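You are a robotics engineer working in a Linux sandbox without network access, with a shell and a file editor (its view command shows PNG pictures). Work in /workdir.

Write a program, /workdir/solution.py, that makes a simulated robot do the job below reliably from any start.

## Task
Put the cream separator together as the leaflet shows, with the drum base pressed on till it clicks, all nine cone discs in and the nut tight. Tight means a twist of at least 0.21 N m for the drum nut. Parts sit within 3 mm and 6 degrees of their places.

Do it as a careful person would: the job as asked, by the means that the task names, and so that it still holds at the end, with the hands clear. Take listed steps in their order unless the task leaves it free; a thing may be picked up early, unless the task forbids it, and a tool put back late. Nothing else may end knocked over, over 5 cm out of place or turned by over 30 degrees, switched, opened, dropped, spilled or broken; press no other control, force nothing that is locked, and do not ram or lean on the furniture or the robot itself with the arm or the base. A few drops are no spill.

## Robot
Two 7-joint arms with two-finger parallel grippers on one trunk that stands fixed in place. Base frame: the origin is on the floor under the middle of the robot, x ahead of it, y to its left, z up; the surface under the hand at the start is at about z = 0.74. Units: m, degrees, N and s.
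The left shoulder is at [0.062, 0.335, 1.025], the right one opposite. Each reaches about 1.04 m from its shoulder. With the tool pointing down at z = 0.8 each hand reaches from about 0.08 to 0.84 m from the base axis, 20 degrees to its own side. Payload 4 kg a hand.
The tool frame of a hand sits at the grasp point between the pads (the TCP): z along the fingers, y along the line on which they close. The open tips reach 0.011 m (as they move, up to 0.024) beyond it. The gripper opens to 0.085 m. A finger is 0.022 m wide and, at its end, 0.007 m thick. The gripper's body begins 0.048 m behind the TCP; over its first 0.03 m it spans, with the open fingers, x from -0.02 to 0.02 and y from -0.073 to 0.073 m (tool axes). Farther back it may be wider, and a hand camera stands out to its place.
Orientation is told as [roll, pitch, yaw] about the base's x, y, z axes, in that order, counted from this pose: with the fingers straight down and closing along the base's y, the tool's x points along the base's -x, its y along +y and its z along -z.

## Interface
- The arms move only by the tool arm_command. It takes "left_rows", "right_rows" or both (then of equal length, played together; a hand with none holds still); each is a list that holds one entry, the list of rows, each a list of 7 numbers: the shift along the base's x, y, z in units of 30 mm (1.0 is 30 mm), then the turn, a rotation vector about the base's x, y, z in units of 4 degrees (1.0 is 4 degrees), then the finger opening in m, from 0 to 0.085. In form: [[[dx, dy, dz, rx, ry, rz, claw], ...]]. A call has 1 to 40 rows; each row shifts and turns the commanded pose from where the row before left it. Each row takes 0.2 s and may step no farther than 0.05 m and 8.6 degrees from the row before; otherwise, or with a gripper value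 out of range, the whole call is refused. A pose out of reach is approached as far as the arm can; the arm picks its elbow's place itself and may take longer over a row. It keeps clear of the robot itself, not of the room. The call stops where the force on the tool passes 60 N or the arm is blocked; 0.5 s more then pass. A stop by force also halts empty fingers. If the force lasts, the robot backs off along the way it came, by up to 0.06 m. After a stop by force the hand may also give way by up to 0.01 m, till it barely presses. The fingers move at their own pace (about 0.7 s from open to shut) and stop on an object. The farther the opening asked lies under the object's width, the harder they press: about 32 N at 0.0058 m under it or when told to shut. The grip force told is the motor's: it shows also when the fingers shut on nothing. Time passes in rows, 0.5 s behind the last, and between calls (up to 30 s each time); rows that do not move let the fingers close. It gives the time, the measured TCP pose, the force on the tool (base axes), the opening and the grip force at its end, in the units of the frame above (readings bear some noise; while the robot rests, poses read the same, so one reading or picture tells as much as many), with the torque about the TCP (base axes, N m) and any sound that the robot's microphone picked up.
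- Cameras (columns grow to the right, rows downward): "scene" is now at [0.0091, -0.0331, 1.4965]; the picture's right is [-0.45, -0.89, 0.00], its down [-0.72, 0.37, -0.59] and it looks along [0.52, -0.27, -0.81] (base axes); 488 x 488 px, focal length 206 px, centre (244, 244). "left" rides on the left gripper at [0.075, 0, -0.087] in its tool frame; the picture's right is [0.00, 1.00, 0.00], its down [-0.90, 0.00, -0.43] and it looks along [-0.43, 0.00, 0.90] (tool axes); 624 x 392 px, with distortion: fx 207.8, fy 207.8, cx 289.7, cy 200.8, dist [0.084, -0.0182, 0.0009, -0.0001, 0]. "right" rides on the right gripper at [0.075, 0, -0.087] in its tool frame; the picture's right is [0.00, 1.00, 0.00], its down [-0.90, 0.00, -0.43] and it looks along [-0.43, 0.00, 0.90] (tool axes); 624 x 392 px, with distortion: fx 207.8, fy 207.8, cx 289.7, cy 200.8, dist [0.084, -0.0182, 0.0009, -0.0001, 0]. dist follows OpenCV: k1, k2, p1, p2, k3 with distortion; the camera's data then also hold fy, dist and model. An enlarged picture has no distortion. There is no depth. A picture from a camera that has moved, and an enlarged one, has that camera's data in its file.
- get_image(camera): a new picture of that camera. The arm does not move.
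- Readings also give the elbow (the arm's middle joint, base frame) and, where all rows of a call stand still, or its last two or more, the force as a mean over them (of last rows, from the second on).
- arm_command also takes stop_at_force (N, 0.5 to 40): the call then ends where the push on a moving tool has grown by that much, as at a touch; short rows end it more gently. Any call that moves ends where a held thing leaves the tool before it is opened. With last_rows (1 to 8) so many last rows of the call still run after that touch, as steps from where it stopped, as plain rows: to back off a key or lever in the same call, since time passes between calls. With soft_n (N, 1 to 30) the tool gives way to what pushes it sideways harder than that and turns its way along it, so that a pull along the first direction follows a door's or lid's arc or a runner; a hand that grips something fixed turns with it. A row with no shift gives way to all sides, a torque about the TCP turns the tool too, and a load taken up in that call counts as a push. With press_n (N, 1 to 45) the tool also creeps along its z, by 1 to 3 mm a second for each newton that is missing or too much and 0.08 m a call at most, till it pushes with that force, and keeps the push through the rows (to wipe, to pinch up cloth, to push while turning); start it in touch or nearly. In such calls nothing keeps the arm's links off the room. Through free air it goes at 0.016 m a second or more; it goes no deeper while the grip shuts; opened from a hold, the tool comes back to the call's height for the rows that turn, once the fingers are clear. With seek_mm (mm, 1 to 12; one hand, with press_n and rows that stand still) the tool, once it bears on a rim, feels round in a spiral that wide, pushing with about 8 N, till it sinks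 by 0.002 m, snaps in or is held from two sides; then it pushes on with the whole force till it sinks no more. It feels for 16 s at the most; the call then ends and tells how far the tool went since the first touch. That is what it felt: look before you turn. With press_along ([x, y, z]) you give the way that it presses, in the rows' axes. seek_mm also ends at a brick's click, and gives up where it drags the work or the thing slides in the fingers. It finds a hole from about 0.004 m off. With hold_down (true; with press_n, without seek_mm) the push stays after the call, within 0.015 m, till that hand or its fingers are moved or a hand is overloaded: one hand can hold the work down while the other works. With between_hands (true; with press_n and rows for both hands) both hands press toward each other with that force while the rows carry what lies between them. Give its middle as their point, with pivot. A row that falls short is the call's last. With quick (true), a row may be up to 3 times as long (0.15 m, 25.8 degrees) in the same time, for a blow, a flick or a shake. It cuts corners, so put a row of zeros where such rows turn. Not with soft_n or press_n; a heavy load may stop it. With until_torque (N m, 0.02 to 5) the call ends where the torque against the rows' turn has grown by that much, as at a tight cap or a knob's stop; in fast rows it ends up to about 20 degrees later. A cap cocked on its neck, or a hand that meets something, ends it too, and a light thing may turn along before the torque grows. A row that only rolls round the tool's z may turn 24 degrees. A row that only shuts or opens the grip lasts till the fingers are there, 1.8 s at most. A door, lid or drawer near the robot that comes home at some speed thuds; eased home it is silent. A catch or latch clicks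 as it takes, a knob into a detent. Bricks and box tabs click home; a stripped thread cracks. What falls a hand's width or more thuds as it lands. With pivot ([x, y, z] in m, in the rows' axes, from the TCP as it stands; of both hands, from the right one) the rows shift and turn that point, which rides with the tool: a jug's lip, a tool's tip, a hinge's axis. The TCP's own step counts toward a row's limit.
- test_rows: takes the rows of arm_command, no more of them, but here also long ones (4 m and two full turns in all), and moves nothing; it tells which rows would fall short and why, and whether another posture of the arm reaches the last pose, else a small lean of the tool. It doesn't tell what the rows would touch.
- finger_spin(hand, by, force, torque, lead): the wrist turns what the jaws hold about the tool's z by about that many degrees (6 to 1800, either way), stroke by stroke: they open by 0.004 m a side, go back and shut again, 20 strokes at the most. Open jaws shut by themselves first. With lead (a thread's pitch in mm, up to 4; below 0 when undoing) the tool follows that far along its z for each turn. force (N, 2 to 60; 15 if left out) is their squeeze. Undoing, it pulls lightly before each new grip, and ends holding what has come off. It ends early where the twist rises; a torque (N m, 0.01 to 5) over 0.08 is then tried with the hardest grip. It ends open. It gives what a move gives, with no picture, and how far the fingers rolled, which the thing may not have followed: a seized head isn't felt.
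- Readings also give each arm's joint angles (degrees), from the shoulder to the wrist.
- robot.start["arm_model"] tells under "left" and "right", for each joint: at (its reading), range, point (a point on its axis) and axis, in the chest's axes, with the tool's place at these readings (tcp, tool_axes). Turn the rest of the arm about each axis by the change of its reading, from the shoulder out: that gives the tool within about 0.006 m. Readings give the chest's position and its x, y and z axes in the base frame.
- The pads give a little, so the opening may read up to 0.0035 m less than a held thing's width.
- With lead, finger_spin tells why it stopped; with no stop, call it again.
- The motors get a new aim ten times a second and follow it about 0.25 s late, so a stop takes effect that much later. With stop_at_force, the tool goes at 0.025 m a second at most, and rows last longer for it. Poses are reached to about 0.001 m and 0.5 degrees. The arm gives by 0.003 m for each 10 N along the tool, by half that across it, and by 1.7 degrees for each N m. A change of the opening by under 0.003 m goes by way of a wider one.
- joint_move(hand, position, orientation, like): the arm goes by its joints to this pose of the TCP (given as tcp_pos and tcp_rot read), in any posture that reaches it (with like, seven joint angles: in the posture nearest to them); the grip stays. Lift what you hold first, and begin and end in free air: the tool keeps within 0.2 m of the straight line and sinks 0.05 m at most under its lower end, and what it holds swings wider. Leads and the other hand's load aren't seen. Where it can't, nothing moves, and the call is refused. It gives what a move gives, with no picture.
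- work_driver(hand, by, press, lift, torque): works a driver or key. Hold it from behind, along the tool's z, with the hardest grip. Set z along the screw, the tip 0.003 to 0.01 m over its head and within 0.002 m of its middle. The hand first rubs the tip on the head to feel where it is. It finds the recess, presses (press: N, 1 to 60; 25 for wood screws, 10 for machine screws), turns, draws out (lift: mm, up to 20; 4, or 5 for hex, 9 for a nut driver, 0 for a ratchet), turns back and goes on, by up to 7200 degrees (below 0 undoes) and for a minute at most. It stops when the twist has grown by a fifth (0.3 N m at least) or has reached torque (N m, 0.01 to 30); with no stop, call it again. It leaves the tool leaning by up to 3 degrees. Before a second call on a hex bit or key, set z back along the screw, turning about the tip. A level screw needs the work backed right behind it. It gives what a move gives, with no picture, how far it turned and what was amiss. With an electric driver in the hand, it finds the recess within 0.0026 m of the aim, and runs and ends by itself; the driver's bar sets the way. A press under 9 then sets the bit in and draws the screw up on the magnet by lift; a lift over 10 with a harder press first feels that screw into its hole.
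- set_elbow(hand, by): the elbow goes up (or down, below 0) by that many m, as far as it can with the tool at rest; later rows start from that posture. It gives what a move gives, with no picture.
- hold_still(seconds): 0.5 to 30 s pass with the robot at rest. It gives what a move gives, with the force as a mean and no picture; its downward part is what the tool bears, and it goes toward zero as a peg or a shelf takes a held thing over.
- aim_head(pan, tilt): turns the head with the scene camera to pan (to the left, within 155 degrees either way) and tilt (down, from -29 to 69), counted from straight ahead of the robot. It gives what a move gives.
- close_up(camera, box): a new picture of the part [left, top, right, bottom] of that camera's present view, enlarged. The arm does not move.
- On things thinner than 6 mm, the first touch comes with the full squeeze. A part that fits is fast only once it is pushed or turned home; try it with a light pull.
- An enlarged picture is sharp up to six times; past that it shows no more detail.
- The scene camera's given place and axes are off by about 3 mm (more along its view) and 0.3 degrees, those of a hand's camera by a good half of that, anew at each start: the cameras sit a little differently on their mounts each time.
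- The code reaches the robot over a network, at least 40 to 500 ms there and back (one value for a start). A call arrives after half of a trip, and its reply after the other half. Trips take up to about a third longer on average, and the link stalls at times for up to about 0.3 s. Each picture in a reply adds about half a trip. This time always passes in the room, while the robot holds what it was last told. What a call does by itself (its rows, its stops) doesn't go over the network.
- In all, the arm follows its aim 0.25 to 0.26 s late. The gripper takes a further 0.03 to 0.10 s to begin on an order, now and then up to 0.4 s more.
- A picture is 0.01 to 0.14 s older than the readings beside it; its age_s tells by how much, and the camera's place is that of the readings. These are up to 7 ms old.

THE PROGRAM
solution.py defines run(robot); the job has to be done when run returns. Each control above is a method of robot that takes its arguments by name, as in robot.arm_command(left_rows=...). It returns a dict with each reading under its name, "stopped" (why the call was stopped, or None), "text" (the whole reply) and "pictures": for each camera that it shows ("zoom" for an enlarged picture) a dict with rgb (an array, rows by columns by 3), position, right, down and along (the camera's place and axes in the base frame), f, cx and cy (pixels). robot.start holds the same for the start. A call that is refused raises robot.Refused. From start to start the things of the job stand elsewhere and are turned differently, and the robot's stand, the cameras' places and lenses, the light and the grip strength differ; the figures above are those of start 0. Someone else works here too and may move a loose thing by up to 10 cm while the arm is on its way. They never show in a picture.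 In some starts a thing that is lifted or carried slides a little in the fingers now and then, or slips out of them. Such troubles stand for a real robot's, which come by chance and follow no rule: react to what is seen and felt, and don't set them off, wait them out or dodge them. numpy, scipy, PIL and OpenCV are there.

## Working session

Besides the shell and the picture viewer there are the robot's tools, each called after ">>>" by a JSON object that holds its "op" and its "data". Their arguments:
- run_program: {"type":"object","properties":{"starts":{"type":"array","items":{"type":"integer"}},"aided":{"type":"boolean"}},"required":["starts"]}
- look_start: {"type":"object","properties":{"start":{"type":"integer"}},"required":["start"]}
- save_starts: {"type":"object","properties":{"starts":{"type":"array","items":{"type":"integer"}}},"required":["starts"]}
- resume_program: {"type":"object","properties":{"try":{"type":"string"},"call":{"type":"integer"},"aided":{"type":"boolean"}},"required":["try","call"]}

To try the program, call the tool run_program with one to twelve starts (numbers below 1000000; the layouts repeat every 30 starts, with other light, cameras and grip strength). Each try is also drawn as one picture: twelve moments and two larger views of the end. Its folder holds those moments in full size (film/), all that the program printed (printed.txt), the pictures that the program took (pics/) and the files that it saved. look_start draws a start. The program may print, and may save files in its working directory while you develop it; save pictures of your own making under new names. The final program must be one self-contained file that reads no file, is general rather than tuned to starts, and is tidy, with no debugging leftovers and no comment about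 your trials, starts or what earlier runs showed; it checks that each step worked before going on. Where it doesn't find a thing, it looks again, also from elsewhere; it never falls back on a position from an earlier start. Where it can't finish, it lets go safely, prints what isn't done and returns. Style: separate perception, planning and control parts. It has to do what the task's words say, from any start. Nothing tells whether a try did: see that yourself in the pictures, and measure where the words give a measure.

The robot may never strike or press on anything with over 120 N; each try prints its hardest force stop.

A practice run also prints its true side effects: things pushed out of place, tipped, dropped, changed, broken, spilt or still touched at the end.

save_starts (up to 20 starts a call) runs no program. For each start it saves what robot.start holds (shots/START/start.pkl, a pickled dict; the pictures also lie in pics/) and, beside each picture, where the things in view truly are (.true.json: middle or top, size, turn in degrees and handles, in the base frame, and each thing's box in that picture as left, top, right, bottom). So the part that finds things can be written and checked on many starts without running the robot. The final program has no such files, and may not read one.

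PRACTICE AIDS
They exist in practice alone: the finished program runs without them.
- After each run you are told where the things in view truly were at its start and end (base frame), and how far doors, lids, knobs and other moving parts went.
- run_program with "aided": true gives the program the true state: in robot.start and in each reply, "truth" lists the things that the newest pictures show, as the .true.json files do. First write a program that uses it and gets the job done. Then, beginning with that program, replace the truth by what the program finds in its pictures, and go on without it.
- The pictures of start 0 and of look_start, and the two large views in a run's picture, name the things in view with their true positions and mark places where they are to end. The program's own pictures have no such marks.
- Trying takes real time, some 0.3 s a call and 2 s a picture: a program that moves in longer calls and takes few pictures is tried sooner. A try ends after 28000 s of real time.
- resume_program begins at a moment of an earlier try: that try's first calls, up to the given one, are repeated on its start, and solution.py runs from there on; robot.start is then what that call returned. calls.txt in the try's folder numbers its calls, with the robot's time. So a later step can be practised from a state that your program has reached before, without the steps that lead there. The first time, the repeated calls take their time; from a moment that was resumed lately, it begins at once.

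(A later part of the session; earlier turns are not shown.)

```bash
cd /workdir/dev; cat build.py; cat src/60_job.py
```

```text
import glob,sys,zlib,base64
src=''.join(open(f).read() for f in sorted(glob.glob('/workdir/dev/src/[0-9]*.py'))).rstrip()+'\n'
open('/workdir/dev/sep.py','w').write(src)
if len(sys.argv)>1:
    out=src
    if sys.argv[1]!='final':
        out+='\n\n'+open('/workdir/dev/hooks.py').read()+'_UPTO = None\n'
        for f in sys.argv[2:]:
            if f.endswith('.pkl'): out+='_STATE = %r\n'%base64.b64encode(zlib.compress(open(f,'rb').read()))
            elif f.isdigit(): out+='_UPTO = %s\n'%f
            else: out+='\n\n'+open('/workdir/dev/'+f).read()
    open('/workdir/solution.py','w').write(out)
# ======================================================================================================
# The job
# ======================================================================================================

SURVEY = (('left', 500, 230), ('right', 520, -45), ('right', 530, -330), ('right', 515, -645))
SURVEY_HEIGHT = 1160.0
WIDE_BOX = (100, 0, 480, 236)
NUT_PITCH, NUT_TORQUE = 1.5, 0.33
MOST_MISSES = 2  # after which a part is put down and taken anew
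SEATED = (2.2, 1.8, 3.0, 4.0)  # the most misfit of a part that sits right


def padded(thing, margin):
    """Points that enclose the thing with a margin."""
    points = thing.skin()
    return points + margin * unit(points - thing.middle)


def misfit(shape, pose, goal):
    """How far a part's pose is off the nearest of the goal's: across, over it, in tilt and in heading."""
    wanted = goal.poses[np.argmin(angle_between(goal.poses.R[..., 0], pose.R[:, 0]))]
    shift = pose @ shape.ball[0] - wanted @ shape.ball[0]
    turn = angle_between(wanted.R[:, 0], pose.R[:, 0]) if shape in HEADINGS else 0.0
    return np.array([np.hypot(*shift[:2]), abs(shift[2]), angle_between(wanted.axis, pose.axis), turn])


class Worker:
    """Gets about with one arm at a time, while the other waits aside, and keeps track of the bench."""

    def __init__(self, robot):
        self.link = Link(robot)
        self.arms = {side: Arm(self.link, side) for side in ('right', 'left')}
        self.arm = self.arms['left']
        self.bench = Bench()
        self.random = np.random.default_rng(0)
        self.lost_at = None  # where the next part has to be looked for

    def persist(self, step, tries=12):
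        """Runs the step till it works, getting clear after each setback."""
        for tries_left in range(tries)[::-1]:
            try:
                return step()
            except TROUBLES as setback:
                print(f'Setback: {setback}.')
                self.note(setback)
                if not tries_left:
                    raise
                try:
                    self.get_clear()
                except TROUBLES as further:
                    self.note(further)

    def note(self, setback):
        if getattr(setback, 'lost_at', None) is not None:
            self.lost_at = setback.lost_at

    # ---- getting about

    def other(self, arm):
        return next(other for other in self.arms.values() if other is not arm)

    def get_clear(self):
        for arm in self.arms.values():
            if not arm.load and arm.width < WIDE_OPEN - 4 and (arm is self.arm or arm.swung):
                arm.set_fingers(arm.width + 4)
        self.use(next((arm for arm in self.arms.values() if arm.load), self.arm))
        self.arm.swing_back()
        self.rise()

    def rise(self):
        """Lifts the hand, and its load, straight up out of whatever stands round it."""
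        arm = self.arm
        near = [thing for thing in self.bench.loose + self.bench.stack
                if np.linalg.norm((thing.middle - arm.pose.p)[:2]) < thing.radius + 60]
        height = max(top_of(near + [self.bench.table]), TABLE_HEIGHT + 45) + 20 - (arm.pose @ arm.points)[:, 2].min()
        if height > 0:
            arm.glide(arm.aim.shifted(height * UP), stride=15.0)

    def obstacles(self, arm):
        return self.bench.obstacles() + self.other(arm).body

    def travel(self, goal):
        self.arm.travel(goal, self.obstacles(self.arm))

    def park(self, arm):
        aside = yawed(130 * arm.sign, (370, 660 * arm.sign, 1150))
        if np.linalg.norm(arm.pose.p - aside.p) > 30:
            arm.swing_back()
            arm.travel(aside, self.obstacles(arm))

    def use(self, arm):
        """Makes this the working arm."""
        self.park(self.other(arm))
        self.arm = arm

    # ---- looking

    def go_to_see(self, point, sight, earlier=()):
        """Brings a hand to where the sight from its camera ends at the point."""
        for arm in (self.arm, self.other(self.arm))[:1 if self.arm.load else 2]:
            points = hand_points(arm.width if arm.load else WIDE_OPEN, arm.load)
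            hand = plan_view(arm.reach, arm.mount.p, point, sight, points, self.bench, arm.pose, earlier)
            if hand:
                self.use(arm)
                if not arm.load:
                    arm.opening = WIDE_OPEN
                self.travel(hand)
                return hand
        raise Setback('there is no place to look from')

    def views_round(self, points, distance, sights=(TO_LEFT, AHEAD, TO_RIGHT)):
        """Views of the points, each from another side."""
        hands = []
        for sight in sights:
            hands.append(self.go_to_see(points.mean(0), sight * distance, hands))
            yield self.arm.look(points)

    def survey(self):
        """Wide views of the whole table, from a little elsewhere each time."""
        shift = self.random.uniform((-70, -20, -25), (0, 20, 25)) * bool(self.bench.mats)
        views = []
        for side, x, y in SURVEY:
            self.use(self.arms[side])
            self.arm.opening = WIDE_OPEN
            self.travel(yawed(90 * self.arm.sign + shift[2], (x + shift[0], y + shift[1], SURVEY_HEIGHT)))
            views.append(self.arm.view(WIDE_BOX))
        return views

    def take_stock(self, views, sightings=(), doubted=()):
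        """Notes what these wide views show of the things that are not yet known."""
        bench = self.bench
        missing = Counter(bench.to_mount) - Counter(thing.shape for thing in bench.loose)
        wanted, sightings = [*missing.elements()] + [HOUSING, SOCKET] * (not bench.stack), [*sightings]
        for view, shape in product(views, dict.fromkeys(wanted)):
            level = TABLE_HEIGHT + RAISED.get(shape, 4.0)
            sightings += search(view, shape, level, 14 if shape in (DISC, NUT) else 5, bench.hiders)
        for thing in pick_out(sightings, wanted, [*bench.stack[:1], *bench.loose, *doubted]):
            if thing.shape in ORDER:
                bench.add_loose(thing)
            else:
                (bench.stack if thing.shape is HOUSING else bench.fixtures).append(thing)

    def look_for(self, shape, views, centre, radius):
        """Searches view after view for a part that may lie in any way round the centre. Returns it, or None."""
        bench, doubted = self.bench, []
        for view in views:
            bench.loose = [thing for thing in bench.loose if still_there(view, thing, bench.hiders)]
            known, spots = list(bench.loose), bench.spots(centre, radius, 3.0)
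            spots = spots[view.sees(spots + 10 * UP, bench.hiders[len(bench.stack):])]
            for thing in known + bench.stack[:1] + doubted:
                spots = spots[np.linalg.norm((spots - thing.middle)[:, :2], axis=1) > 0.5 * thing.radius]
            self.take_stock([view], search_tumbled(view, shape, spots, bench.hiders + known), doubted)
            for sighted in [thing for thing in bench.waiting(shape) if thing not in known]:
                close = list(self.views_round(padded(sighted, 30), 160 + 1.5 * sighted.radius, (TO_LEFT, TO_RIGHT)))
                bench.loose.remove(sighted)
                spots = bench.spots(sighted.middle, 20.0, 2.0)
                part = make_out(close, shape, spots, bench.hiders + bench.loose, [sighted.pose])
                if part:
                    bench.add_loose(part)
                    return part
                doubted.append(sighted)
        return None

    def look_among(self, shape, place):
        """Searches for a part that may have come to lie on or in other things round a place. Returns it, or None."""
        bench = self.bench
        spots = bench.spots_among(place, 100.0, 4.5)
        if not len(spots):
            return None
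        views = list(self.views_round(place + round_points(125, 35, 12), 300))
        part = make_out(views, shape, spots, bench.hiders + bench.loose)
        if part:
            bench.add_loose(part)
        return part

    def locate_leaflet(self):
        wide = self.link.wide_picture('scene')
        self.link.call('aim_head', pan=-13, tilt=40)
        middle, half = np.array([wide['cx'], wide['cy']]), 0.55 * wide['f']
        picture = self.link.close_up('scene', [*(middle - half), *(middle + half)])
        leaflet = find_leaflet(View(picture, Camera(wide)))
        if leaflet is None:
            raise Setback('the leaflet is not to be seen')
        self.bench.fixtures = [leaflet]

    def calibrate(self, thing, level):
        """Looks from three sides at a thing on a known level, which gives its place and the camera's."""
        arm, views = self.arm, list(self.views_round(padded(thing, 14), 160 + thing.radius))
        guess = Thing(thing.shape, Pose((*thing.pose.p[:2], level)))
        thing.pose = fit(views, guess, Slack(5, 0.01, 0.01), tries=120).pose
        if arm is not self.arm or not calibrate(views, thing, arm.camera):
            raise Setback(f'the views of the {thing.shape.name} do not agree')
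        return views

    def read_label(self, views=()):
        """Turns the stack to where its label shows, in these views or in new ones. Returns whether it does."""
        housing = self.bench.stack[0]

        def from_the_sides():
            for turn in (0, 35, -35, 120, -120):
                with suppress(Setback):
                    self.go_to_see(housing.pose.spun(turn) @ (150, 0, 30), 240 * AHEAD)
                    yield self.arm.look(padded(housing, 14))

        pose = next(filter(None, (find_label(view, self.bench.stack) for view in chain(views, from_the_sides()))), None)
        if pose:
            self.bench.move_stack(housing, pose)
        return bool(pose)

    def get_ready(self):
        bench = self.bench
        bench.stack, bench.loose = [], []
        views = self.survey()
        self.locate_leaflet()
        bench.mats = find_mats(views)
        self.take_stock(views)
        discs = [part for part in bench.loose if part.shape is DISC and part.pose.p[2] > TABLE_HEIGHT + 16]
        if not (bench.stack and discs):
            raise Setback('the separator base or the discs are not to be seen')
        self.read_label(self.calibrate(bench.stack[0], TABLE_HEIGHT))
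        self.use(self.arms['left'])
        self.calibrate(min(discs, key=lambda disc: np.linalg.norm(disc.pose.p - self.arm.reach.shoulder)),
                       TABLE_HEIGHT + RAISED[DISC])

    def follow_stack(self, views, member, slack=Slack(1.0, 0.3, 0.1, 0.3)):
        """Moves the stack to where the views show this member of it, if they do. Returns the fit."""
        found = fit(views, member, slack, [thing for thing in self.bench.stack if thing is not member])
        if found.good:
            self.bench.move_stack(member, found.pose)
        return found

    def sight_stack(self, view):
        """Moves the stack to where the view shows one of its wide rims. Returns whether it shows one."""
        bench = self.bench
        for member in (thing for thing in bench.stack[::-1] if thing.radius > 55):
            before, level = member.pose, member.pose.p[2]
            for guess in round_guesses(view, member.shape, Sheet.under(view, level), level, 3):
                found = fit([view], Thing(member.shape, Pose(guess.p, before.R)), Slack(4, 0.5, 0.1, 0.1))
                if found.good and found.match > 0.65:
                    bench.move_stack(member, Pose(found.pose.p, before.R))
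                    return True
        return False

    def relocate_stack(self):
        """Finds the separator again, and sees which parts are still on it."""
        bench, housing = self.bench, self.bench.stack[0]
        wide_views = self.views_round(housing.middle + round_points(190, 0, 12), 430, (AHEAD, TO_LEFT, TO_RIGHT))
        if not any(self.sight_stack(view) for view in wide_views):
            raise Setback('the separator is not to be seen')
        views = list(self.views_round(np.concatenate([padded(thing, 14) for thing in bench.stack]), 290))
        self.follow_stack(views, housing, Slack(1.5, 0.3, 0.1, 0.3))
        self.read_label(views)
        while bench.stack[1:] and not self.follow_stack(views, bench.stack[-1]).good:
            self.lost_at = bench.stack.pop().middle


class Fitter(Worker):
    """Takes parts and sets them down."""

    def __init__(self, robot):
        super().__init__(robot)
        self.origin = None  # the pose in which the load was found
        self.misses = 0  # how often the load has failed to go in

    # ---- finding a part

    def known(self, shape):
        """The part of this shape to go for: one that lies on the stack, else the nearest of the least tried."""
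        def rank(part):
            distance = np.linalg.norm(part.pose.p - self.bench.stack[0].pose.p)
            return not self.bench.over_stack(part.middle), part.attempts, distance

        return min(self.bench.waiting(shape), key=rank, default=None)

    def find(self, shape):
        part = None
        if self.lost_at is not None:
            place, self.lost_at = np.r_[self.lost_at[:2], TABLE_HEIGHT], None
            views = self.views_round(place + round_points(180, 0, 12), 380, (AHEAD, TO_LEFT, TO_RIGHT))
            part = self.look_for(shape, views, place, 170.0) or self.look_among(shape, place)
        part = (part or self.known(shape)
                or self.look_for(shape, self.survey(), np.array([500.0, -200.0]), np.array([350.0, 750.0])))
        if part is None:
            raise Setback(f'the {shape.name} is not to be seen', self.bench.stack[0].middle)
        part.attempts += 1
        return part

    def measure(self, part):
        """Measures a loose part from where the hand is."""
        view = self.arm.look(padded(part, 16))
        found = fit([view], part, Slack(4, 4, 3), self.bench.standing(part, *self.bench.fixtures), tries=100)
        self.bench.loose.remove(part)
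        place, part.pose = part.middle, found.pose
        if not (found.good and own_colour([view], part) > 0.4 and faces_so([view], part, if_hidden=True)):
            raise Setback(f'the {part.shape.name} is not where it was', place)
        self.bench.add_loose(part)

    # ---- taking it

    def choose_grip(self, part, goal, to_pass_on=False):
        best = None
        for arm in (self.arm, self.other(self.arm)):
            extra = 0.0 if arm is self.arm else 1.0
            if to_pass_on:
< truncated lines 317-433 >
...)
                return way
        raise Setback(f'the {part.shape.name} is out of reach')

    def shove(self, part):
        """Pushes a part away from what it leans on."""
        way = self.touch(part, lambda reach: plan_shove(reach, part, self.bench))
        self.bench.loose.remove(part)
        self.lost_at = part.middle
        self.arm.feel(self.arm.aim.shifted(way), 8.0, stride=2.0)

    def pass_on(self, goal):
        giver, taker = self.arm, self.other(self.arm)
        self.rise()
        self.measure_load()
        plan = plan_handover(giver.reach, taker.reach, giver.load, giver.width, goal, self.bench)
        if plan is None:
            raise Setback(f'the {giver.load.shape.name} cannot be passed on')
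        pose, grip = plan
        taker.opening = max(grip.opening, 70.0)
        giver.swing_to(self.hand_for(pose), self.obstacles(giver))
        taker.swing_to((pose @ grip.hand).raised(WITHDRAWN), self.obstacles(taker))
        taker.glide((pose @ grip.hand).raised(HOVER))
        part = Thing(giver.load.shape, giver.load_pose)
        found = fit([taker.look(padded(part, 16))], part, Slack(3, 3, 4), giver.body[:2], tries=200)
        if not found.good:
            raise Setback(f'the {part.shape.name} is not to be seen in the other hand')
        part.pose = found.pose
        self.grasp(taker, part, grip, (part.pose @ grip.hand).axis)
        giver.let_go(giver.width + 10)
        self.use(taker)
        taker.swing_back()

    # ---- setting it down

    def hand_for(self, pose, height=0.0):
        return pose.shifted(height * UP) @ self.arm.load.pose.inverse

    def choose_pose(self, goal):
        arm = self.arm
        plan = plan_setting(arm.reach, goal, arm.load, arm.width + 8, self.bench, arm.pose)
        if plan is None:
            raise Setback(f'the {arm.load.shape.name} cannot be brought there')
        return goal.poses[plan[1]]

    def measure_load(self, also=()):
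        """Measures the load in the fingers. Returns the view, which holds these things too, or None."""
        arm = self.arm
        held = Thing(arm.load.shape, arm.load_pose)
        view = arm.look(np.concatenate([padded(thing, 8) for thing in (held, *also)]))
        grasp = arm.pose.raised(4 - tip_reach(arm.width)).p
        found = None
        for slack in (Slack(1, 1.5, 2, 2), Slack(4, 5, 9, 6)):
            other = fit([view], held, slack, self.bench.stack, grasp, 120)
            found = other if found is None or other.match > found.match + 0.05 else found
            if found.match > 0.85:
                break
        if not found.good:
            return None
        arm.load.pose = arm.pose.inverse @ found.pose
        view.hiders.append(Thing(held.shape, found.pose))
        return view

    def release_height(self, pose):
        height = lowest_release(self.hand_for(pose), (self.arm.width, self.loosened()), self.bench)
        if height is None:
            raise Setback(f'the hand has no room to let go of the {self.arm.load.shape.name}')
        return height

    def loosened(self):
        """The opening at which the load is let go, so that the fingers come off it."""
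        shape = self.arm.load.shape
        return 43.0 if shape is PLUG else self.arm.width + (4 if shape is RING else 9)

    def lower(self, pose, goal, height):
        """Lowers the load to this height over the pose, giving way where it rubs. Returns whether it got there.

        At no height it has to be felt to bear on something.
        """
        arm = self.arm
        if not arm.feel(self.hand_for(pose, max(goal.entry + 4, height)), 4.0, stride=5.0):
            arm.settle(self.hand_for(pose, max(goal.entry + 4, height)), within=0.7)
        for force in (4.0, 6.0, 8.0):
            over = arm.load_pose.p[2] - pose.p[2] - height
            if not arm.feel(arm.aim.shifted(-(over + 9 * (height == 0)) * UP), force, stride=2.5):
                return height > 0
            if arm.load_pose.p[2] - pose.p[2] < height + 1.5:
                return True
        return False

    def release(self):
        """Opens the fingers and draws them out. Returns the part where it was let go."""
        arm = self.arm
        part = Thing(arm.load.shape, arm.load_pose)
        arm.let_go(self.loosened())
        self.bench.loose.append(part)
        self.lost_at = part.middle if self.bench.over_stack(part.middle) else None
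        self.rise()
        return part

    def put_down(self, goal):
        self.travel(self.hand_for(self.choose_pose(goal), goal.staging))
        self.measure_load()
        pose = self.choose_pose(goal)
        self.arm.glide(self.hand_for(pose, goal.staging), stride=8.0)
        self.lower(pose, goal, self.release_height(pose))
        return self.release()

    def put_back(self):
        """Puts the load where it was taken from or, if it lay amiss there, on a free place."""
        arm, bench, part = self.arm, self.bench, Thing(self.arm.load.shape, self.origin)
        amiss = clearance(part.skin(), bench.stack) < 5 or angle_between(at_rest(part)[2], part.pose.R[2]) > 10
        elsewhere = (pose for attitude in (at_rest(part), part.pose.R)
                     for pose in free_places(part, attitude, bench, arm.pose.p))
        for pose in chain([] if amiss else [part.pose], elsewhere, [part.pose]):
            goal = resting_place(part.shape, pose, bench)
            if plan_setting(arm.reach, goal, arm.load, self.loosened(), bench, arm.pose):
                return self.put_down(goal)
        raise Setback(f'there is no place for the {part.shape.name}')


class Job(Fitter):
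    """Builds up the separator."""

    def __init__(self, robot):
        super().__init__(robot)
        self.fastened = False  # whether the part in work has clicked or got tight

    # ---- bringing a part into its seat

    def stage(self, goal):
        """Carries the load over its seat and measures both. Returns the pose that the load is to take.

        Where the load hides the seat, the hand goes aside for a look only once it has missed.
        """
        arm, guide = self.arm, goal.base
        self.travel(self.hand_for(self.choose_pose(goal), goal.staging))
        view = self.measure_load([guide])
        found = view and self.follow_stack([view], guide)
        if view and not found.good and (found.seen > 0.15 or self.misses > 1):
            self.go_to_see(guide.middle, (190 + guide.radius) * BESIDE)
            view = arm.look(padded(guide, 14))
            view.hiders.append(Thing(arm.load.shape, arm.load_pose))
            if not self.follow_stack([view], guide).good:
                self.put_back()
                self.relocate_stack()
                raise Setback('the separator was not as it had been')
            self.travel(self.hand_for(self.choose_pose(goal), goal.staging))
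            view = self.measure_load()
        if view is None:
            raise Setback(f'the {arm.load.shape.name} does not sit in the fingers as it should')
        pose = self.choose_pose(goal)
        arm.glide(self.hand_for(pose, goal.staging), stride=8.0)
        return pose

    def insert(self, goal):
        """Takes the load into its seat or, where the hand has no room for that, as near as it can, and lets go."""
        arm, shape = self.arm, self.arm.load.shape
        pose = self.stage(goal)
        height = 11.0 if shape is NUT else self.release_height(pose)
        self.link.sounds.clear()
        self.fastened = False
        if not self.lower(pose, goal, height) and not (shape is DRUM and arm.load_pose.p[2] < pose.p[2] + 8):
            raise Setback(f'the {shape.name} does not go in')
        if shape is NUT:
            arm.feel(arm.aim.shifted(-4 * UP), 4.0, stride=2.0)
            return self.screw_down(goal)
        if shape is DRUM:
            self.press_home()
        elif self.measure_load():
            if shape is RING:
                arm.settle(self.hand_for(pose, height))
            if (misfit(shape, arm.load_pose.shifted(-height * UP), goal) > (2.5, 5.0, 4.0, 4.0)).any():
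                raise Setback(f'the {shape.name} has shifted in the fingers')
        return self.release()

    def press_home(self):
        for force in (0.0, 12.0, 18.0):
            if force:
                self.arm.press(force)
            if any('snap' in sound or 'click' in sound for sound in self.link.sounds):
                self.fastened = True
                return
        raise Setback('the drum base does not click')

    def screw_down(self, goal):
        """Turns the nut down till the twist rises. Returns it as it then stands."""
        arm = self.arm
        nut, grip_height = Thing(NUT, arm.load_pose), arm.load.pose.p[2]
        self.bench.loose.append(nut)
        self.lost_at = nut.middle
        for _ in range(5):
            self.fastened = arm.spin(1200, NUT_TORQUE, NUT_PITCH)
            nut.pose = fit([arm.look(padded(nut, 14))], nut, Slack(0.7, 4, 1.5), self.bench.stack, tries=100).pose
            if self.fastened:
                break
            arm.glide(arm.aim.shifted((nut.pose.p[2] - grip_height - arm.pose.p[2]) * UP), stride=4.0)
        self.rise()
        return nut

    def unscrew(self):
        """Backs the nut in the fingers off its thread."""
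        arm, nut, width = self.arm, self.arm.load, self.arm.width
        for _ in range(5):
            arm.spin(-1200, 2 * NUT_TORQUE, NUT_PITCH)
            if arm.width < width + 5:
                arm.set_fingers(width - 8)
                arm.load = nut
                return
        raise Setback('the drum nut does not come off', arm.pose.p)

    def nudge(self, part, goal):
        """Coaxes a part that hangs over its seat, where the fingers cannot take it, down into it."""
        drag = self.touch(part, lambda reach: plan_nudge(reach, part, goal.poses[0]))
        self.arm.press(3.0, drag)
        self.rise()

    # ---- checking it

    def locate_on_stack(self, shape, goal):
        """The part as it lies in or near its seat, looked at from more sides where it does not seem right."""
        arm, seat = self.arm, Thing(shape, goal.poses[0])
        arm.set_fingers(WIDE_OPEN)
        near = np.linalg.norm(arm.pose.p - seat.middle) < 170
        views, best = [], None
        for view in chain([arm.look(padded(seat, 12))] if near else [],
                          self.views_round(padded(seat, 22), 170 + seat.radius, (AHEAD, TO_LEFT, TO_RIGHT))):
            views.append(view)
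            best = fit(views, seat, Slack(1.2, 2.5, 2.5), self.bench.stack, tries=120)
            part = Thing(shape, best.pose)
            if best.good and (misfit(shape, part.pose, goal) < SEATED).all() and faces_so(views, part, if_hidden=False):
                return part
        for height in (0, 10, 25, goal.entry):
            guess = Thing(shape, seat.pose.shifted(height * UP))
            other = fit(views, guess, Slack(4, 7, 9, 8), self.bench.stack, tries=200)
            best = other if other.match > best.match else best
        best = fit(views, with_heading(views, Thing(shape, best.pose)), Slack(1, 1, 1), self.bench.stack)
        sunk = (best.pose @ shape.ball[0] - seat.middle)[2] < -2
        if best.match > 0.7 and best.good and not sunk:
            return Thing(shape, best.pose)
        around = np.concatenate([padded(thing, 40) for thing in (seat, self.bench.stack[0])])
        views += self.views_round(around[around[:, 2] > seat.middle[2] - 40], 250)
        spots = self.bench.spots_among(seat.pose.p, 63.0, 3.5)
        return make_out(views, shape, spots, self.bench.stack, [best.pose] * (not sunk))

    def confirm(self, shape, goal):
        """Adds the part to the stack if it sits right. Where it lies amiss on the stack, it counts as loose."""
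        bench = self.bench
        part = self.locate_on_stack(shape, goal)
        bench.loose = [thing for thing in bench.loose if not bench.over_stack(thing.middle)]
        self.lost_at = None if part else goal.base.middle
        if part and shape is DISC and bench.to_mount.count(DISC) > 1 + len(bench.waiting(DISC)):
            lower = part.pose.shifted(-DISC_PITCH * UP)
            if (misfit(shape, lower, goal) < (2.2, 1.2, 2.0, 1.0)).all():  # a missing disc was nested in this one
                bench.stack.append(Thing(shape, lower.upright()))
                goal = seat_for(shape, bench)
        if part and (misfit(shape, part.pose, goal) < SEATED).all() and (self.fastened or shape not in (DRUM, NUT)):
            bench.stack.append(Thing(shape, part.pose.upright()))
            self.fastened = False
            return True
        if part:
            bench.loose.append(part)
        return False

    def pick_up(self, part, goal):
        """Gets the part free and into a hand. A lying plug may have to be stood in its seat first, any way round."""
        if part.shape is PLUG and part.pose.tilt > 30 and not self.choose_grip(part, goal):
            self.fetch(part, goal.any_way_round)
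            part, self.lost_at = self.insert(goal.any_way_round), None
        self.fetch(part, goal)
        if part.shape is NUT and (misfit(NUT, self.origin, goal)[:2] < (4, 14)).all():
            self.unscrew()

    def mount(self):
        """Puts the next part on."""
        shape = self.bench.to_mount[0]
        if shape in SPOUTS and not (self.arm.load or self.read_label()):
            self.relocate_stack()
            raise Setback('the label of the separator base is not to be seen')
        goal = seat_for(shape, self.bench)
        if self.lost_at is not None and self.bench.over_stack(self.lost_at) and self.confirm(shape, goal):
            return
        if self.arm.load and self.misses >= MOST_MISSES:
            self.put_back()
            if self.confirm(shape, goal):
                return
            self.lost_at = None
        part = None if self.arm.load else self.find(shape)
        if part and shape in (RING, DISC) and (misfit(shape, part.pose, goal)[:2] < (20, 18)).all():
            self.nudge(part, goal)
        else:
            if part:
                self.pick_up(part, goal)
            self.misses += 1
            self.insert(goal)
        if not self.confirm(shape, goal):
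            raise Setback(f'the {shape.name} does not sit right')

    def give_up(self):
        """Lets go of any load where that does no harm, and takes the hand away."""
        with suppress(*TROUBLES):
            self.get_clear()
        if self.arm.load:
            with suppress(*TROUBLES):
                self.persist(self.put_back, tries=2)
        with suppress(*TROUBLES):
            self.park(self.arm)


def run(robot):
    job = Job(robot)
    try:
        job.persist(job.get_ready)
        while job.bench.to_mount:
            job.persist(job.mount)
        job.persist(lambda: job.park(job.arm))
    except TROUBLES:
        job.give_up()
    left = [shape.name for shape in job.bench.to_mount]
    print(f'Not done: {", ".join(left)}.' if left else 'The separator is put together.')
```

```bash
cd /workdir/dev; sed -n 310,440p src/60_job.py; cat kin.py
```

```text
        return best and best[1:]

    def line_up(self, part, goal, to_pass_on=False):
        """Brings a hand over the part and measures it. Returns a grip that will do for the goal, or None."""
        for looks in range(3):
            choice = self.choose_grip(part, goal, to_pass_on)
            if choice is None:
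                return None
            arm, grip = choice
            over = (part.pose @ grip.hand).shifted(HOVER * UP)
            if looks and arm is self.arm and np.abs(arm.pose.step_to(over)).max() < 22:
                break
            self.use(arm)
            arm.opening = max(grip.opening, 70.0)
            self.travel(over)
            self.measure(part)
        return grip

    def grasp(self, arm, part, grip, way):
        """Comes in against this way and shuts the fingers on the part."""
        hand = part.pose @ grip.hand
        arm.opening = grip.opening
        arm.glide(hand.shifted((HOVER - 15) * way))
        arm.reach.shunned.append(hand)
        if arm.feel(hand.shifted(4 * grip.grounded * way), 5.0, stride=5.0) and (arm.pose.p - hand.p) @ way > 5:
            raise Setback(f'the hand met something near the {part.shape.name}')
        if grip.grounded:
            arm.settle(hand.shifted(4 * way))
            arm.feel(hand.shifted(-5 * way), 2.5, stride=1.5)
            if part.shape is DISC:
                arm.play([arm.aim.shifted(-4 * way)] * 2)
        arm.set_fingers(grip.width - 8)
        if abs(arm.width - grip.width) > 3:
            arm.set_fingers(grip.opening)
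            raise Setback(f'the fingers missed the {part.shape.name}')
        arm.reach.shunned.clear()
        arm.load, arm.load_width = Thing(part.shape, arm.pose.inverse @ part.pose), arm.width

    def take(self, part, grip):
        self.grasp(self.arm, part, grip, UP)
        self.origin, self.misses = part.pose, 0
        self.bench.loose.remove(part)

    def fetch(self, part, goal):
        """Gets the part into a hand that can bring it to the goal."""
        grip = self.line_up(part, goal)
        if grip is None:
            self.go_to_see(part.middle, (150 + part.radius) * AHEAD)
            self.measure(part)
            grip = self.line_up(part, goal)
        if grip:
            self.take(part, grip)
        elif not (self.lay_elsewhere(part, goal) or self.turn_over(part, goal)):
            for arm in self.arms.values():
                arm.reach.shunned.clear()
            if part.pose.tilt > 8 or self.bench.over_stack(part.middle):
                self.shove(part)
            raise Setback(f'no grip would take the {part.shape.name}')

    def lay_elsewhere(self, part, goal):
        """Lays the part where a grip gets it on to the goal, and takes it from there. Returns whether it could."""
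        bench = self.bench.without(part)
        if not any(free_way_in(part, grip, bench) > 1.5 for arm in self.arms.values()
                   for _, grip in ranked(arm.reach, part, grips(part), bench, arm.pose)):
            return False
        places = [pose for near in (part.middle, bench.stack[0].middle)
                  for pose in free_places(part, at_rest(part), bench, near)]
        arms = sorted(self.arms.values(), key=lambda arm: np.linalg.norm(goal.poses.p[0] - arm.reach.shoulder))
        for arm, most_cost, pose in product(arms, (3.0, 6.0), places):
            if plan_grip(arm.reach, Thing(part.shape, pose), goal, bench, arm.pose, most_cost):
                rest = resting_place(part.shape, pose, bench)
                grip = self.line_up(part, rest)
                if grip:
                    self.take(part, grip)
                    self.take_anew(self.put_down(rest), goal)
                    return True
        return False

    def take_anew(self, part, goal):
        grip = self.line_up(part, goal)
        if grip is None:
            raise Setback(f'no grip gets the {part.shape.name} to its seat')
        self.take(part, grip)

    def turn_over(self, part, goal):
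        """Takes a fallen part with one hand and passes it to the other. Returns whether it could."""
        places = free_places(part, at_rest(part), self.bench, self.bench.stack[0].middle)
        for onward in [goal] + [resting_place(part.shape, pose, self.bench) for pose in places[:1]]:
            grip = part.shape in PINCHES and self.line_up(part, onward, to_pass_on=True)
            if grip:
                self.take(part, grip)
                self.misses = MOST_MISSES
                self.pass_on(onward)
                self.misses = 0
                if onward is not goal:
                    self.take_anew(self.put_down(onward), goal)
                return True
        return False

    def touch(self, part, planner):
        """Sets shut fingers on the part as the planner says. Returns the way that they are to go on."""
        for arm in (self.arm, self.other(self.arm)):
            plan = planner(arm.reach)
            if plan:
                self.use(arm)
                hand, way = plan
                arm.opening = 0.0
                self.travel(hand.shifted((top_of([part, *self.bench.stack]) + 20 - top_of([part])) * UP))
                arm.feel(hand.shifted(6 * UP), 4.0, stride=5.0)
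                if not arm.feel(hand.shifted(-8 * UP), 2.5, stride=1.5):
                    self.bench.loose.remove(part)
                    raise Setback(f'the fingers did not feel the {part.shape.name}', part.middle)
                return way
        raise Setback(f'the {part.shape.name} is out of reach')

    def shove(self, part):
        """Pushes a part away from what it leans on."""
        way = self.touch(part, lambda reach: plan_shove(reach, part, self.bench))
        self.bench.loose.remove(part)
        self.lost_at = part.middle
        self.arm.feel(self.arm.aim.shifted(way), 8.0, stride=2.0)

    def pass_on(self, goal):
        giver, taker = self.arm, self.other(self.arm)
        self.rise()
        self.measure_load()
        plan = plan_handover(giver.reach, taker.reach, giver.load, giver.width, goal, self.bench)
        if plan is None:
            raise Setback(f'the {giver.load.shape.name} cannot be passed on')
        pose, grip = plan
        taker.opening = max(grip.opening, 70.0)
"""Kinematic dry run of the planning: python3 kin.py FIRSTPART SEED0 N RUN..."""
from dbg import *
import sep, time, warnings; warnings.simplefilter('ignore')
class Fake:
    class Refused(Exception): pass
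    def __init__(s):
        s.start=pickle.load(open('/workdir/shots/0/start.pkl','rb')); s.pose={}; s.roll={}; s.w={}
        for side,sg in (('left',1),('right',-1)):
            s.pose[side]=yawed(130*sg,(370,660*sg,1150)); s.roll[side]=130.*sg; s.w[side]=85.
        s.reach={side:Reach(np.array([62,335.*sg,1025])) for side,sg in (('left',1),('right',-1))}
        s.start=dict(s.start,**s.reply()); s.limit=None; s.bench=None; s.least=99; s.who=None
    def reply(s):
        r=dict(stopped=None,text='')
        for side,sg in (('left',1),('right',-1)):
            p=s.pose[side]; e,w=s.reach[side].joints(p); b=bearing(w)
            r[side+'_tcp_pos']=p.p/1000; r[side+'_tcp_rot']=Rotation.from_matrix(p.R).as_euler('xyz',degrees=True)
            r[side+'_gripper_width']=s.w[side]/1000; r[side+'_elbow']=(s.reach[side].shoulder+e)/1000
            r[side+'_joint angles']=[-sg*b,0,0,0,0,0,-sg*(s.roll[side]-b-180*sg)]
        return r
    def arm_command(s,**k):
        for side in ('left','right'):
            for row in k.get(side+'_rows',[[]])[0]:
                assert np.linalg.norm(row[:3])*30<=50 and np.linalg.norm(row[3:6])*4<=8.6,row
                q=s.pose[side].stepped(np.array(row[:6])*(30,30,30,4,4,4))
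                s.roll[side]+=wrapped(bearing(q.R[:,1])-bearing(s.pose[side].R[:,1])); s.pose[side]=q
                if not JOB[0].arms[side].load: s.w[side]=row[6]*1000
                c=clearance(q@hand_points(s.w[side]),s.bench.hiders,20)
                if c<s.least and not s.bench.over_stack(q.p) and np.linalg.norm((q.p-s.bench.stack[0].pose.p)[:2])>80: s.least,s.who=c,(s.bench.to_mount[0].name,q.p.round())
        return s.reply()
JOB=[None]; LOG=[]
_pr=sep.plan_route
def pr(reach,start,end,turn,points,obstacles,keep_low):
    legs=_pr(reach,start,end,turn,points,obstacles,keep_low)
    if legs and sys._getframe(1).f_code.co_name=='go_round':
        hs=batch([p for l in legs for p in sweep(l[0],l[1],l[2],np.linspace(0,1,int(np.linalg.norm(l[0].p-l[1].p)/15)+3))[1:-1]])
        bad=int(np.isinf(reach.strain(hs)).sum()); f=reach.faults(hs)-20*bad
        if bad>1: LOG.append(f'{JOB[0].bench.to_mount[0].name if JOB[0].bench.to_mount else ""}:{"L" if reach.shoulder[1]>0 else "R"} unreachable {bad} sing {f} {start.p.round()}->{end.p.round()}')
        if bad>3: reach.shunned+=end.spun(ALL_ROUND[::6]); raise Setback('unreachable')
    return legs
sep.plan_route=pr
class Dry(Job):
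    def measure(s,part): pass
    def measure_load(s,also=()): return True
    def grasp(s,arm,part,grip,way):
        hand=part.pose@grip.hand; arm.opening=grip.opening; arm.glide(hand); arm.set_fingers(grip.width); arm.reach.shunned.clear()
        arm.load,arm.load_width=Thing(part.shape,arm.pose.inverse@part.pose),arm.width
    def lower(s,pose,goal,height): s.arm.glide(s.hand_for(pose,height)); return True
    def read_label(s,views=()): s.go_to_see(s.bench.stack[0].pose@(150,0,30),240*AHEAD); return True
    def lay_elsewhere(s,part,goal):
        r=super().lay_elsewhere(part,goal); LOG.append(f'lay {part.shape.name} {r} {s.arm.side} {s.origin and s.origin.p.round()}'); return r
    def insert(s,goal):
        pose=s.choose_pose(goal); s.travel(s.hand_for(pose,goal.staging)); s.lower(pose,goal,s.release_height(pose)); LOG.append(f'ins {s.arm.side[0]} lean {s.arm.pose.tilt:.0f} w{s.arm.width:.0f} rel {s.release_height(pose)}') if s.arm.load.shape is PLUG else 0; s.done=s.release(); s.done.pose=pose; return s.done
    done=None
    def confirm(s,shape,goal):
        if s.done not in s.bench.loose: return False
        s.bench.loose.remove(s.done); s.bench.stack.append(s.done); s.lost_at=None; return True
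def dry(run,first,seed):
    fs=sorted(glob.glob(f'/workdir/runs/{run}/state*.pkl')); st=None
    for f in fs:
        n,tag,x=pickle.load(open(f,'rb'))
        if tag==first: st=dec(x); break
    if st is None: return
    robot=Fake(); job=Dry(robot); JOB[0]=job; job.arm=job.arms[st['arm']]; b=job.bench=robot.bench=st['bench']; LOG.clear(); rng=np.random.default_rng(seed)
    if seed:
        h=b.stack[0]; b.move_stack(h,h.pose.spun(rng.uniform(-12,12)+rng.choice([0,0,0,0,90,-90,180])))
        for p in b.loose:
            if p.shape in (PLUG,*SPOUTS):
                for _ in range(20):
                    q=p.pose.stepped(np.r_[0,0,0,0,0,rng.uniform(0,360)],p.middle if p.shape is PLUG else None)
                    if p.pose.tilt<30 and p.shape is PLUG or clearance(q@p.shape.skin(),b.standing(p))>12: p.pose=q; break
    t=time.time()
    try:
        while b.to_mount:
            if not b.waiting(b.to_mount[0]) and not job.arm.load: LOG.append('unknown '+b.to_mount[0].name); break
            job.persist(job.mount,6)
        job.park(job.arm)
    except Setback as e: LOG.append('FAILED '+str(e))
    print(run,seed,f'{time.time()-t:.0f}s least {robot.least:.0f}',robot.who if robot.least<8 else '',' | '.join(LOG),flush=True)
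if __name__=='__main__':
    for run in sys.argv[4:]:
        for seed in range(int(sys.argv[2]),int(sys.argv[2])+int(sys.argv[3])): dry(run,sys.argv[1],seed)
```

```bash
cd /workdir/dev; cat src/40_planning.py | sed -n 1,330p
```

```text
# ======================================================================================================
# Planning
# ======================================================================================================

UPPER_ARM, FOREARM, WRIST = 420.0, 314.0, 309.0
WIDE_OPEN = 85.0
HOVER = 70.0  # how far off a part the hand has its last look at it
WITHDRAWN = 130.0  # how far off the other hand it turns on its side for a handover


class Reach:
    """What an arm can do with its elbow up."""

    def __init__(self, shoulder):
        self.shoulder = shoulder
        self.shunned = []  # poses of the hand that have just let it down

    def joints(self, hand):
        """The ways from the shoulder to the elbow and to the wrist."""
        to_wrist = hand.p + WRIST * hand.axis - self.shoulder
        span, along = np.linalg.norm(to_wrist, axis=-1, keepdims=True), unit(to_wrist)
        ahead = (UPPER_ARM ** 2 - FOREARM ** 2 + span ** 2) / (2 * span)
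        aside = np.sqrt(np.maximum(UPPER_ARM ** 2 - ahead ** 2, 0))
        return along * ahead + unit(UP - along * along[..., 2:]) * aside, to_wrist

    def strain(self, hand):
        """How near the arm is to its limits with the hand at this pose.

        It is infinite beyond them, near the other shoulder, and where the arm has been let down twice.
        """
        elbow, wrist = self.joints(hand)
        hinge = np.cross(wrist - elbow, -hand.axis)
        shares = np.abs([(np.linalg.norm(wrist, axis=-1) - 497) / 227,
                         (angle_between(wrist - elbow, -hand.axis) - 64) / 50,
                         angle_between(hinge, np.cross(UP, wrist)) / 120,
                         angle_between(hinge, -hand.R[..., 1]) / 165,
                         240 / np.linalg.norm(wrist + self.shoulder * (0, 2, 0), axis=-1)])
        doubt = sum(4 * np.exp(-((hand.p - other.p) ** 2).sum(-1) / 60 ** 2 - ((hand.R - other.R) ** 2).sum((-2, -1)))
                    for other in self.shunned)
        return np.where((shares.max(0) < 1) & (doubt < 6), (shares ** 8).sum(0) + doubt, np.inf)

    def faults(self, hands):
        """How ill a way through these poses suits the arm. With the elbow over it, the shoulder may wind up."""
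        elbow, wrist = self.joints(hands)
        outward = (elbow * unit(wrist * (1, 1, 0))).sum(-1)
        return 20 * np.isinf(self.strain(hands)).sum() + (outward < 40).sum()

    def winding(self, hand, wrist_roll=0.0):
        """The hand's yaw, counted on so that the last joint never has to pass its stop between two poses."""
        middle = bearing(hand.p + WRIST * hand.axis - self.shoulder) + 180 + wrist_roll
        return middle + wrapped(bearing(hand.R[:, 1]) - 90 - middle)


class Bench:
    """What stands where."""

    def __init__(self):
        self.table = Thing(TABLE, Pose(TABLE_HEIGHT * UP))
        self.mats, self.fixtures, self.loose, self.stack = [], [], [], []

    @property
    def ground(self):
        return [self.table, *self.mats]

    def standing(self, *but):
        return [thing for thing in self.fixtures + self.loose + self.stack if thing not in but]

    def obstacles(self, *but):
        return self.ground + self.standing(*but)

    def without(self, part):
        other = copy(self)
        other.loose = [thing for thing in self.loose if thing is not part]
        return other

    def over_stack(self, place):
        return np.linalg.norm((place - self.stack[0].pose.p)[:2]) < 65

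    def level(self, places):
        """The height of the table or mat at these places."""
        probes = np.insert(np.asarray(places, float)[..., :2], 2, TABLE_HEIGHT + MAT_THICKNESS / 2, axis=-1)
        return TABLE_HEIGHT + MAT_THICKNESS * np.any([mat.distance(probes) < 0 for mat in self.mats], axis=0)

    def spots(self, centre, radius, gap):
        """Points on the ground round the centre."""
        places = Sheet([centre - radius, centre + radius], gap).places.reshape(-1, 2)
        return np.insert(places, 2, self.level(places), axis=1)

    def spots_among(self, centre, radius, gap):
        """Points all through the space round the centre in which a part may come to lie on or in other things."""
        ground = self.spots(centre, radius, gap)
        ground = ground[np.linalg.norm((ground - centre)[:, :2], axis=1) < radius]
        tops = np.max([top_of([thing]) * (np.linalg.norm((ground - thing.middle)[:, :2], axis=1) < thing.radius + 15)
                       for thing in self.stack + self.loose], axis=0)
        levels = [ground + height * UP for height in np.arange(gap, 270, gap)]
        return np.concatenate([level[(tops - 94 < level[:, 2]) & (level[:, 2] < tops + gap / 2)] for level in levels])

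    @property
    def hiders(self):
        """The big things behind which others may be hidden."""
        return self.stack + [thing for thing in self.fixtures if thing.shape is LEAFLET]

    def waiting(self, shape):
        return [part for part in self.loose if part.shape is shape]

    def stacked(self, shape):
        return [thing for thing in self.stack if thing.shape is shape]

    @property
    def to_mount(self):
        return ORDER[len(self.stack[1:]):]

    def add_loose(self, part):
        """Notes a part, never sunk into the ground, and the peg or rails that it waits on."""
        points = part.skin()
        height = (points[:, 2] - self.level(points)).min()
        part.pose = part.pose.shifted(max(-height, 0) * UP)
        self.loose.append(part)
        if part.shape in RAISED and 4 < height < 30 and self.mats and clearance(part.pose.p[None], self.fixtures) > 20:
            mat = min(self.mats, key=lambda mat: np.linalg.norm(mat.pose.p - part.pose.p))
            self.fixtures.append(Thing(RAILS if part.shape is RING else PEG, Pose(part.pose.p, mat.pose.R)))

    def move_stack(self, member, pose):
        """Moves the stack over the table so that this member of it comes to the pose."""
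        motion = yawed(pose.heading, pose.p * (1, 1, 0)) @ yawed(member.pose.heading, member.pose.p * (1, 1, 0)).inverse
        for thing in self.stack:
            thing.pose = motion @ thing.pose


def top_of(things):
    return max(thing.skin()[:, 2].max() for thing in things)


def hand_points(opening, load=None):
    """Points all over the hand, and over what it holds, in the hand's frame."""
    return np.concatenate([fingers(round(opening)).skin(4.0), PALM.skin(14.0)] + ([load.skin()] if load else []))


def hand_body(hand, opening):
    return [Thing(fingers(round(opening)), hand), Thing(PALM, hand)]


@dataclass
class Hold:
    """Where the fingers take a part: across `width`, with their tips at height `tips`, never under `floor`.

    They open by `play` more than that, and may stay higher by `spare` where something is in their way.
    """
    width: float
    tips: float
    floor: float
    play: float
    most_lean: float = 40.0
    off_axis: float = 0.0
    spare: float = 0.0


HOLDS = {
    DRUM: Hold(16, 64, 50, 24), RING: Hold(70, -5, -7.5, 12, most_lean=30, spare=5.2),
    DISC: Hold(58, -9, -14.5, 14, spare=7.6), TOP_DISC: Hold(28, 15.5, 13.5, 16), HOOD: Hold(38, 62.5, 60.5, 16),
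    NUT: Hold(32.2, 2.5, 2, 12, spare=4), CHAMBER: Hold(68.8, 15, 12.5, 14),
    FLOAT: Hold(14, 13.8, 13.3, 16, most_lean=30), BOWL: Hold(2.6, 50, 47, 13, most_lean=20, off_axis=73.9),
    MILK_SPOUT: Hold(4.0, 21, 20, 13, most_lean=20, off_axis=53.7),
    CREAM_SPOUT: Hold(4.0, 21, 20, 13, most_lean=20, off_axis=53.7)}


# Where else a part can be taken, however it lies: the height, the distance from the axis, the width,
# and how steep the line is on which the fingers close.
PINCHES = {
    DRUM: ((40, 0, 16, 0), (6, 0, 77.6, 0)),
    RING: ((1.75, 0, 70, 0), (1.75, 32.4, 3.5, 90)),
    **dict.fromkeys((DISC, TOP_DISC), ((1, 0, 58, 0), (2.8, 25.2, 3.6, 53))),
    HOOD: ((10, 0, 68.9, 0), (30, 0, 68.9, 0), (8, 32.4, 4, 0)),
    NUT: ((6, 0, 32.2, 0), (6, 12, 12.1, 90)),
    **dict.fromkeys(SPOUTS, ((25, 53.7, 4, 0), (10, 48, 14.5, 0))),
    CHAMBER: ((23, 0, 68.8, 0), (1.5, 49.4, 2.9, 0), (5, 49, 10, 90)),
    FLOAT: ((3, 0, 57.8, 0), (5.5, 22, 11, 90)),
    BOWL: ((57, 73.9, 2.6, 0), (4, 0, 78.6, 0))}


@dataclass
class Grip:
    hand: Pose  # in the part's frame
    width: float
    opening: float
    cost: float
    spare: float = 0.0
    grounded: bool = False  # whether the finger tips go down to the ground


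def round_grips(shape):
    hold = HOLDS[shape]
    for lean in np.arange(0, hold.most_lean + 1, 10):
        contact = max(hold.tips + 4, hold.floor + 4 * np.cos(np.radians(lean)) + 11 * np.sin(np.radians(lean)))
        for side, yaw in product({hold.off_axis, -hold.off_axis}, ALL_ROUND):
            hand = Pose().spun(yaw) @ Pose((0, side, contact), turned(pitch=lean)).raised(tip_reach(hold.width) - 4)
            yield Grip(hand, hold.width, hold.width + hold.play, lean / 10, hold.spare)
            if hold.tips < 0:
                rise = -hold.tips - 3
                yield Grip(hand.shifted(rise * UP), hold.width, hold.width + 7, lean / 10 + 3, hold.spare - rise)


def plug_grips(pose):
    """A standing plug is pinched from above; a lying one is taken aslant, by its handle or its stem."""
    if pose.tilt < 30:
        for lean, yaw in product((0, 15, 30), (90, 270)):
            hand = Pose().spun(yaw) @ Pose((0, 0, 70), turned(pitch=lean)).raised(tip_reach(10))
            yield Grip(hand, 10.0, 28.0, lean / 10)
        return
    top_up = Pose().spun(0 if pose.R[2, 0] > 0 else 180)
    by_handle = [(slant, 34, 61, 0) for slant in (35, 45, 60, 75, 90, 105)]
    by_stem = [(slant, 10, 35, 1) for slant in (35, 45, 90, 105)]
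    for (slant, width, place, cost), flip in product(by_handle + by_stem, (0, 180)):
        tips = (11 * abs(np.cos(np.radians(slant))) - 5, 0, place + slant / 9)
        hand = top_up @ Pose(tips, turned(pitch=slant)).raised(tip_reach(width)).spun(flip)
        lean = (pose @ hand).tilt
        yield Grip(hand, width, width + 12, cost + lean / 30 + max(slant - 45, 0) / 45 + flip / 180, spare=3.5)


def corner_grips(width):
    """The thin rim of a disc that lies on the ground is best taken by the corners of leaning fingers."""
    for lean, yaw in product((30, 40), ALL_ROUND):
        corner = Pose().spun(yaw) @ Pose(-5 * UP, turned(pitch=lean))
        yield Grip(corner @ Pose((-11, 0, tip_reach(width))), width, width + 7, lean / 30, spare=6.0)


def grips(part):
    if part.shape is PLUG:
        return plug_grips(part.pose)
    fallen_disc = part.shape is DISC and part.pose.p[2] < TABLE_HEIGHT + 14
    return chain(round_grips(part.shape), corner_grips(HOLDS[DISC].width) if fallen_disc else ())


def rescue_grips(part):
    """Grips from above on a part that has fallen over."""
    for (height, off_axis, width, slope), lean, depth in product(PINCHES[part.shape], range(-180, 180, 15), (4, 8)):
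        for side in (1, -1) if off_axis else (1,):
            pinch = Pose((0, side * off_axis, height), turned(roll=side * slope) @ turned(pitch=lean))
            hands = Pose().spun(ALL_ROUND + bearing(part.pose.R[2])) @ pinch.raised(tip_reach(width) - depth)
            for hand, there in zip(hands, part.pose @ hands):
                skew = abs(there.R[2, 1])
                if there.tilt < 55 and skew < 0.8:
                    opening = min(width + 12 + 2 * depth * skew * bool(slope), WIDE_OPEN)
                    yield Grip(hand, width, opening, there.tilt / 30 + skew + 4 / depth + bool(slope), spare=2.0)


def over_ground(grip, part, bench):
    """The grip, raised where the shut fingers would go into the ground; None if that takes too much."""
    hand = part.pose @ grip.hand
    if hand.p[2] > TABLE_HEIGHT + 45 and hand.tilt < 45:
        return grip
    tips = hand @ np.concatenate([fingers(round(opening)).skin(4.0) for opening in (grip.width, grip.opening)])
    depth = (bench.level(tips) - tips[:, 2]).max()
    if depth < -1.2:
        return grip
    if depth > grip.spare + 2.2:
        return None
    return replace(grip, hand=part.pose.inverse @ hand.shifted(depth * UP), opening=min(grip.opening, grip.width + 9),
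                   cost=grip.cost + 2 * max(depth - grip.spare, 0), grounded=True)


@dataclass
class Goal:
    """Where a part is to be set down from above."""
    base: Thing  # what it comes to rest on, or is guided by
    choices: Pose  # the poses that it may have, in the frame of the base
    entry: float  # the height over them at which it may first touch
    staging: float  # a height over them at which it is clear of everything
    most_lean: float = 90.0  # of the hand

    @property
    def poses(self):
        return self.base.pose @ self.choices

    @property
    def any_way_round(self):
        return replace(self, choices=self.choices[0].spun(ALL_ROUND))


# For each part: the part that guides it, its height on that when seated, and when it may first touch.
SEATS = {
    DRUM: (HOUSING, 61.2, 78), RING: (DRUM, 5.2, 50), DISC: (DRUM, 13.1, 85), TOP_DISC: (DRUM, 12.2, 85),
    HOOD: (DRUM, 8.5, 65), NUT: (DRUM, 81.4, 96), MILK_SPOUT: (HOUSING, 103.1, 140),
    CREAM_SPOUT: (MILK_SPOUT, 26.0, 33), CHAMBER: (CREAM_SPOUT, 26.0, 33), FLOAT: (CHAMBER, 10.2, 37),
    BOWL: (CHAMBER, 27.0, 37), PLUG: (BOWL, 10.0, 26)}
DISC_PITCH = 4.0
HEADINGS = {MILK_SPOUT: [-50], CREAM_SPOUT: [50], PLUG: [0, 180]}  # from the label's, as the leaflet shows them
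MOST_LEANS = {NUT: 3.0, PLUG: 80.0}  # of the hand at the seat


def seat_for(shape, bench):
    guide_shape, height, entry = SEATS[shape]
    guide = bench.stacked(guide_shape)[0]
    if shape in (DISC, TOP_DISC):
        height += DISC_PITCH * len(bench.stacked(DISC))
    headings = np.add(HEADINGS.get(shape, ALL_ROUND), bench.stack[0].pose.heading - guide.pose.heading)
    staging = top_of(bench.stack) + 22 - guide.pose.p[2] - height
    return Goal(guide, yawed(headings, height * UP), entry - height, staging, MOST_LEANS.get(shape, 90.0))


def resting_place(shape, pose, bench):
    """The goal of putting a part down in this pose."""
    spins = [0] if shape in HEADINGS or pose.tilt > 10 else ALL_ROUND
    return Goal(bench.table, bench.table.pose.inverse @ pose.spun(spins), 20.0, 45.0)


def headroom(points, place, bench):
    """The room that a hand has on its way down past the tall things, if it goes to a place beside the stack."""
    heights = () if bench.over_stack(place) else range(45, 270, 25)
    return min((clearance(points + height * UP, bench.hiders, 17) - 5 for height in heights), default=12.0)


def plan_setting(reach, goal, load, opening, bench, hand_now):
    """The best of the goal's poses for this load, as (cost, index), or None."""
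    hands = goal.poses @ load.pose.inverse
    costs = (reach.strain(hands) + reach.strain(hands.shifted(goal.staging * UP))
             + angle_between(hands.R[..., 1], hand_now.R[:, 1]) / 180)
    costs[hands.tilt > goal.most_lean] = np.inf
    others = [thing for thing in bench.standing(*bench.stack) if thing.shape not in (PEG, RAILS)]
    points = hand_points(opening)
    for index in np.argsort(costs):
        if np.isinf(costs[index]):
            break
        hand = hands[index]
        if (clearance(hand @ points, others, 8) > 6 and clearance(hand.raised(11) @ points, bench.ground, 3) > -5
                and headroom(hand @ points, goal.poses.p[index], bench) > 3):
            return costs[index], index
    return None
```

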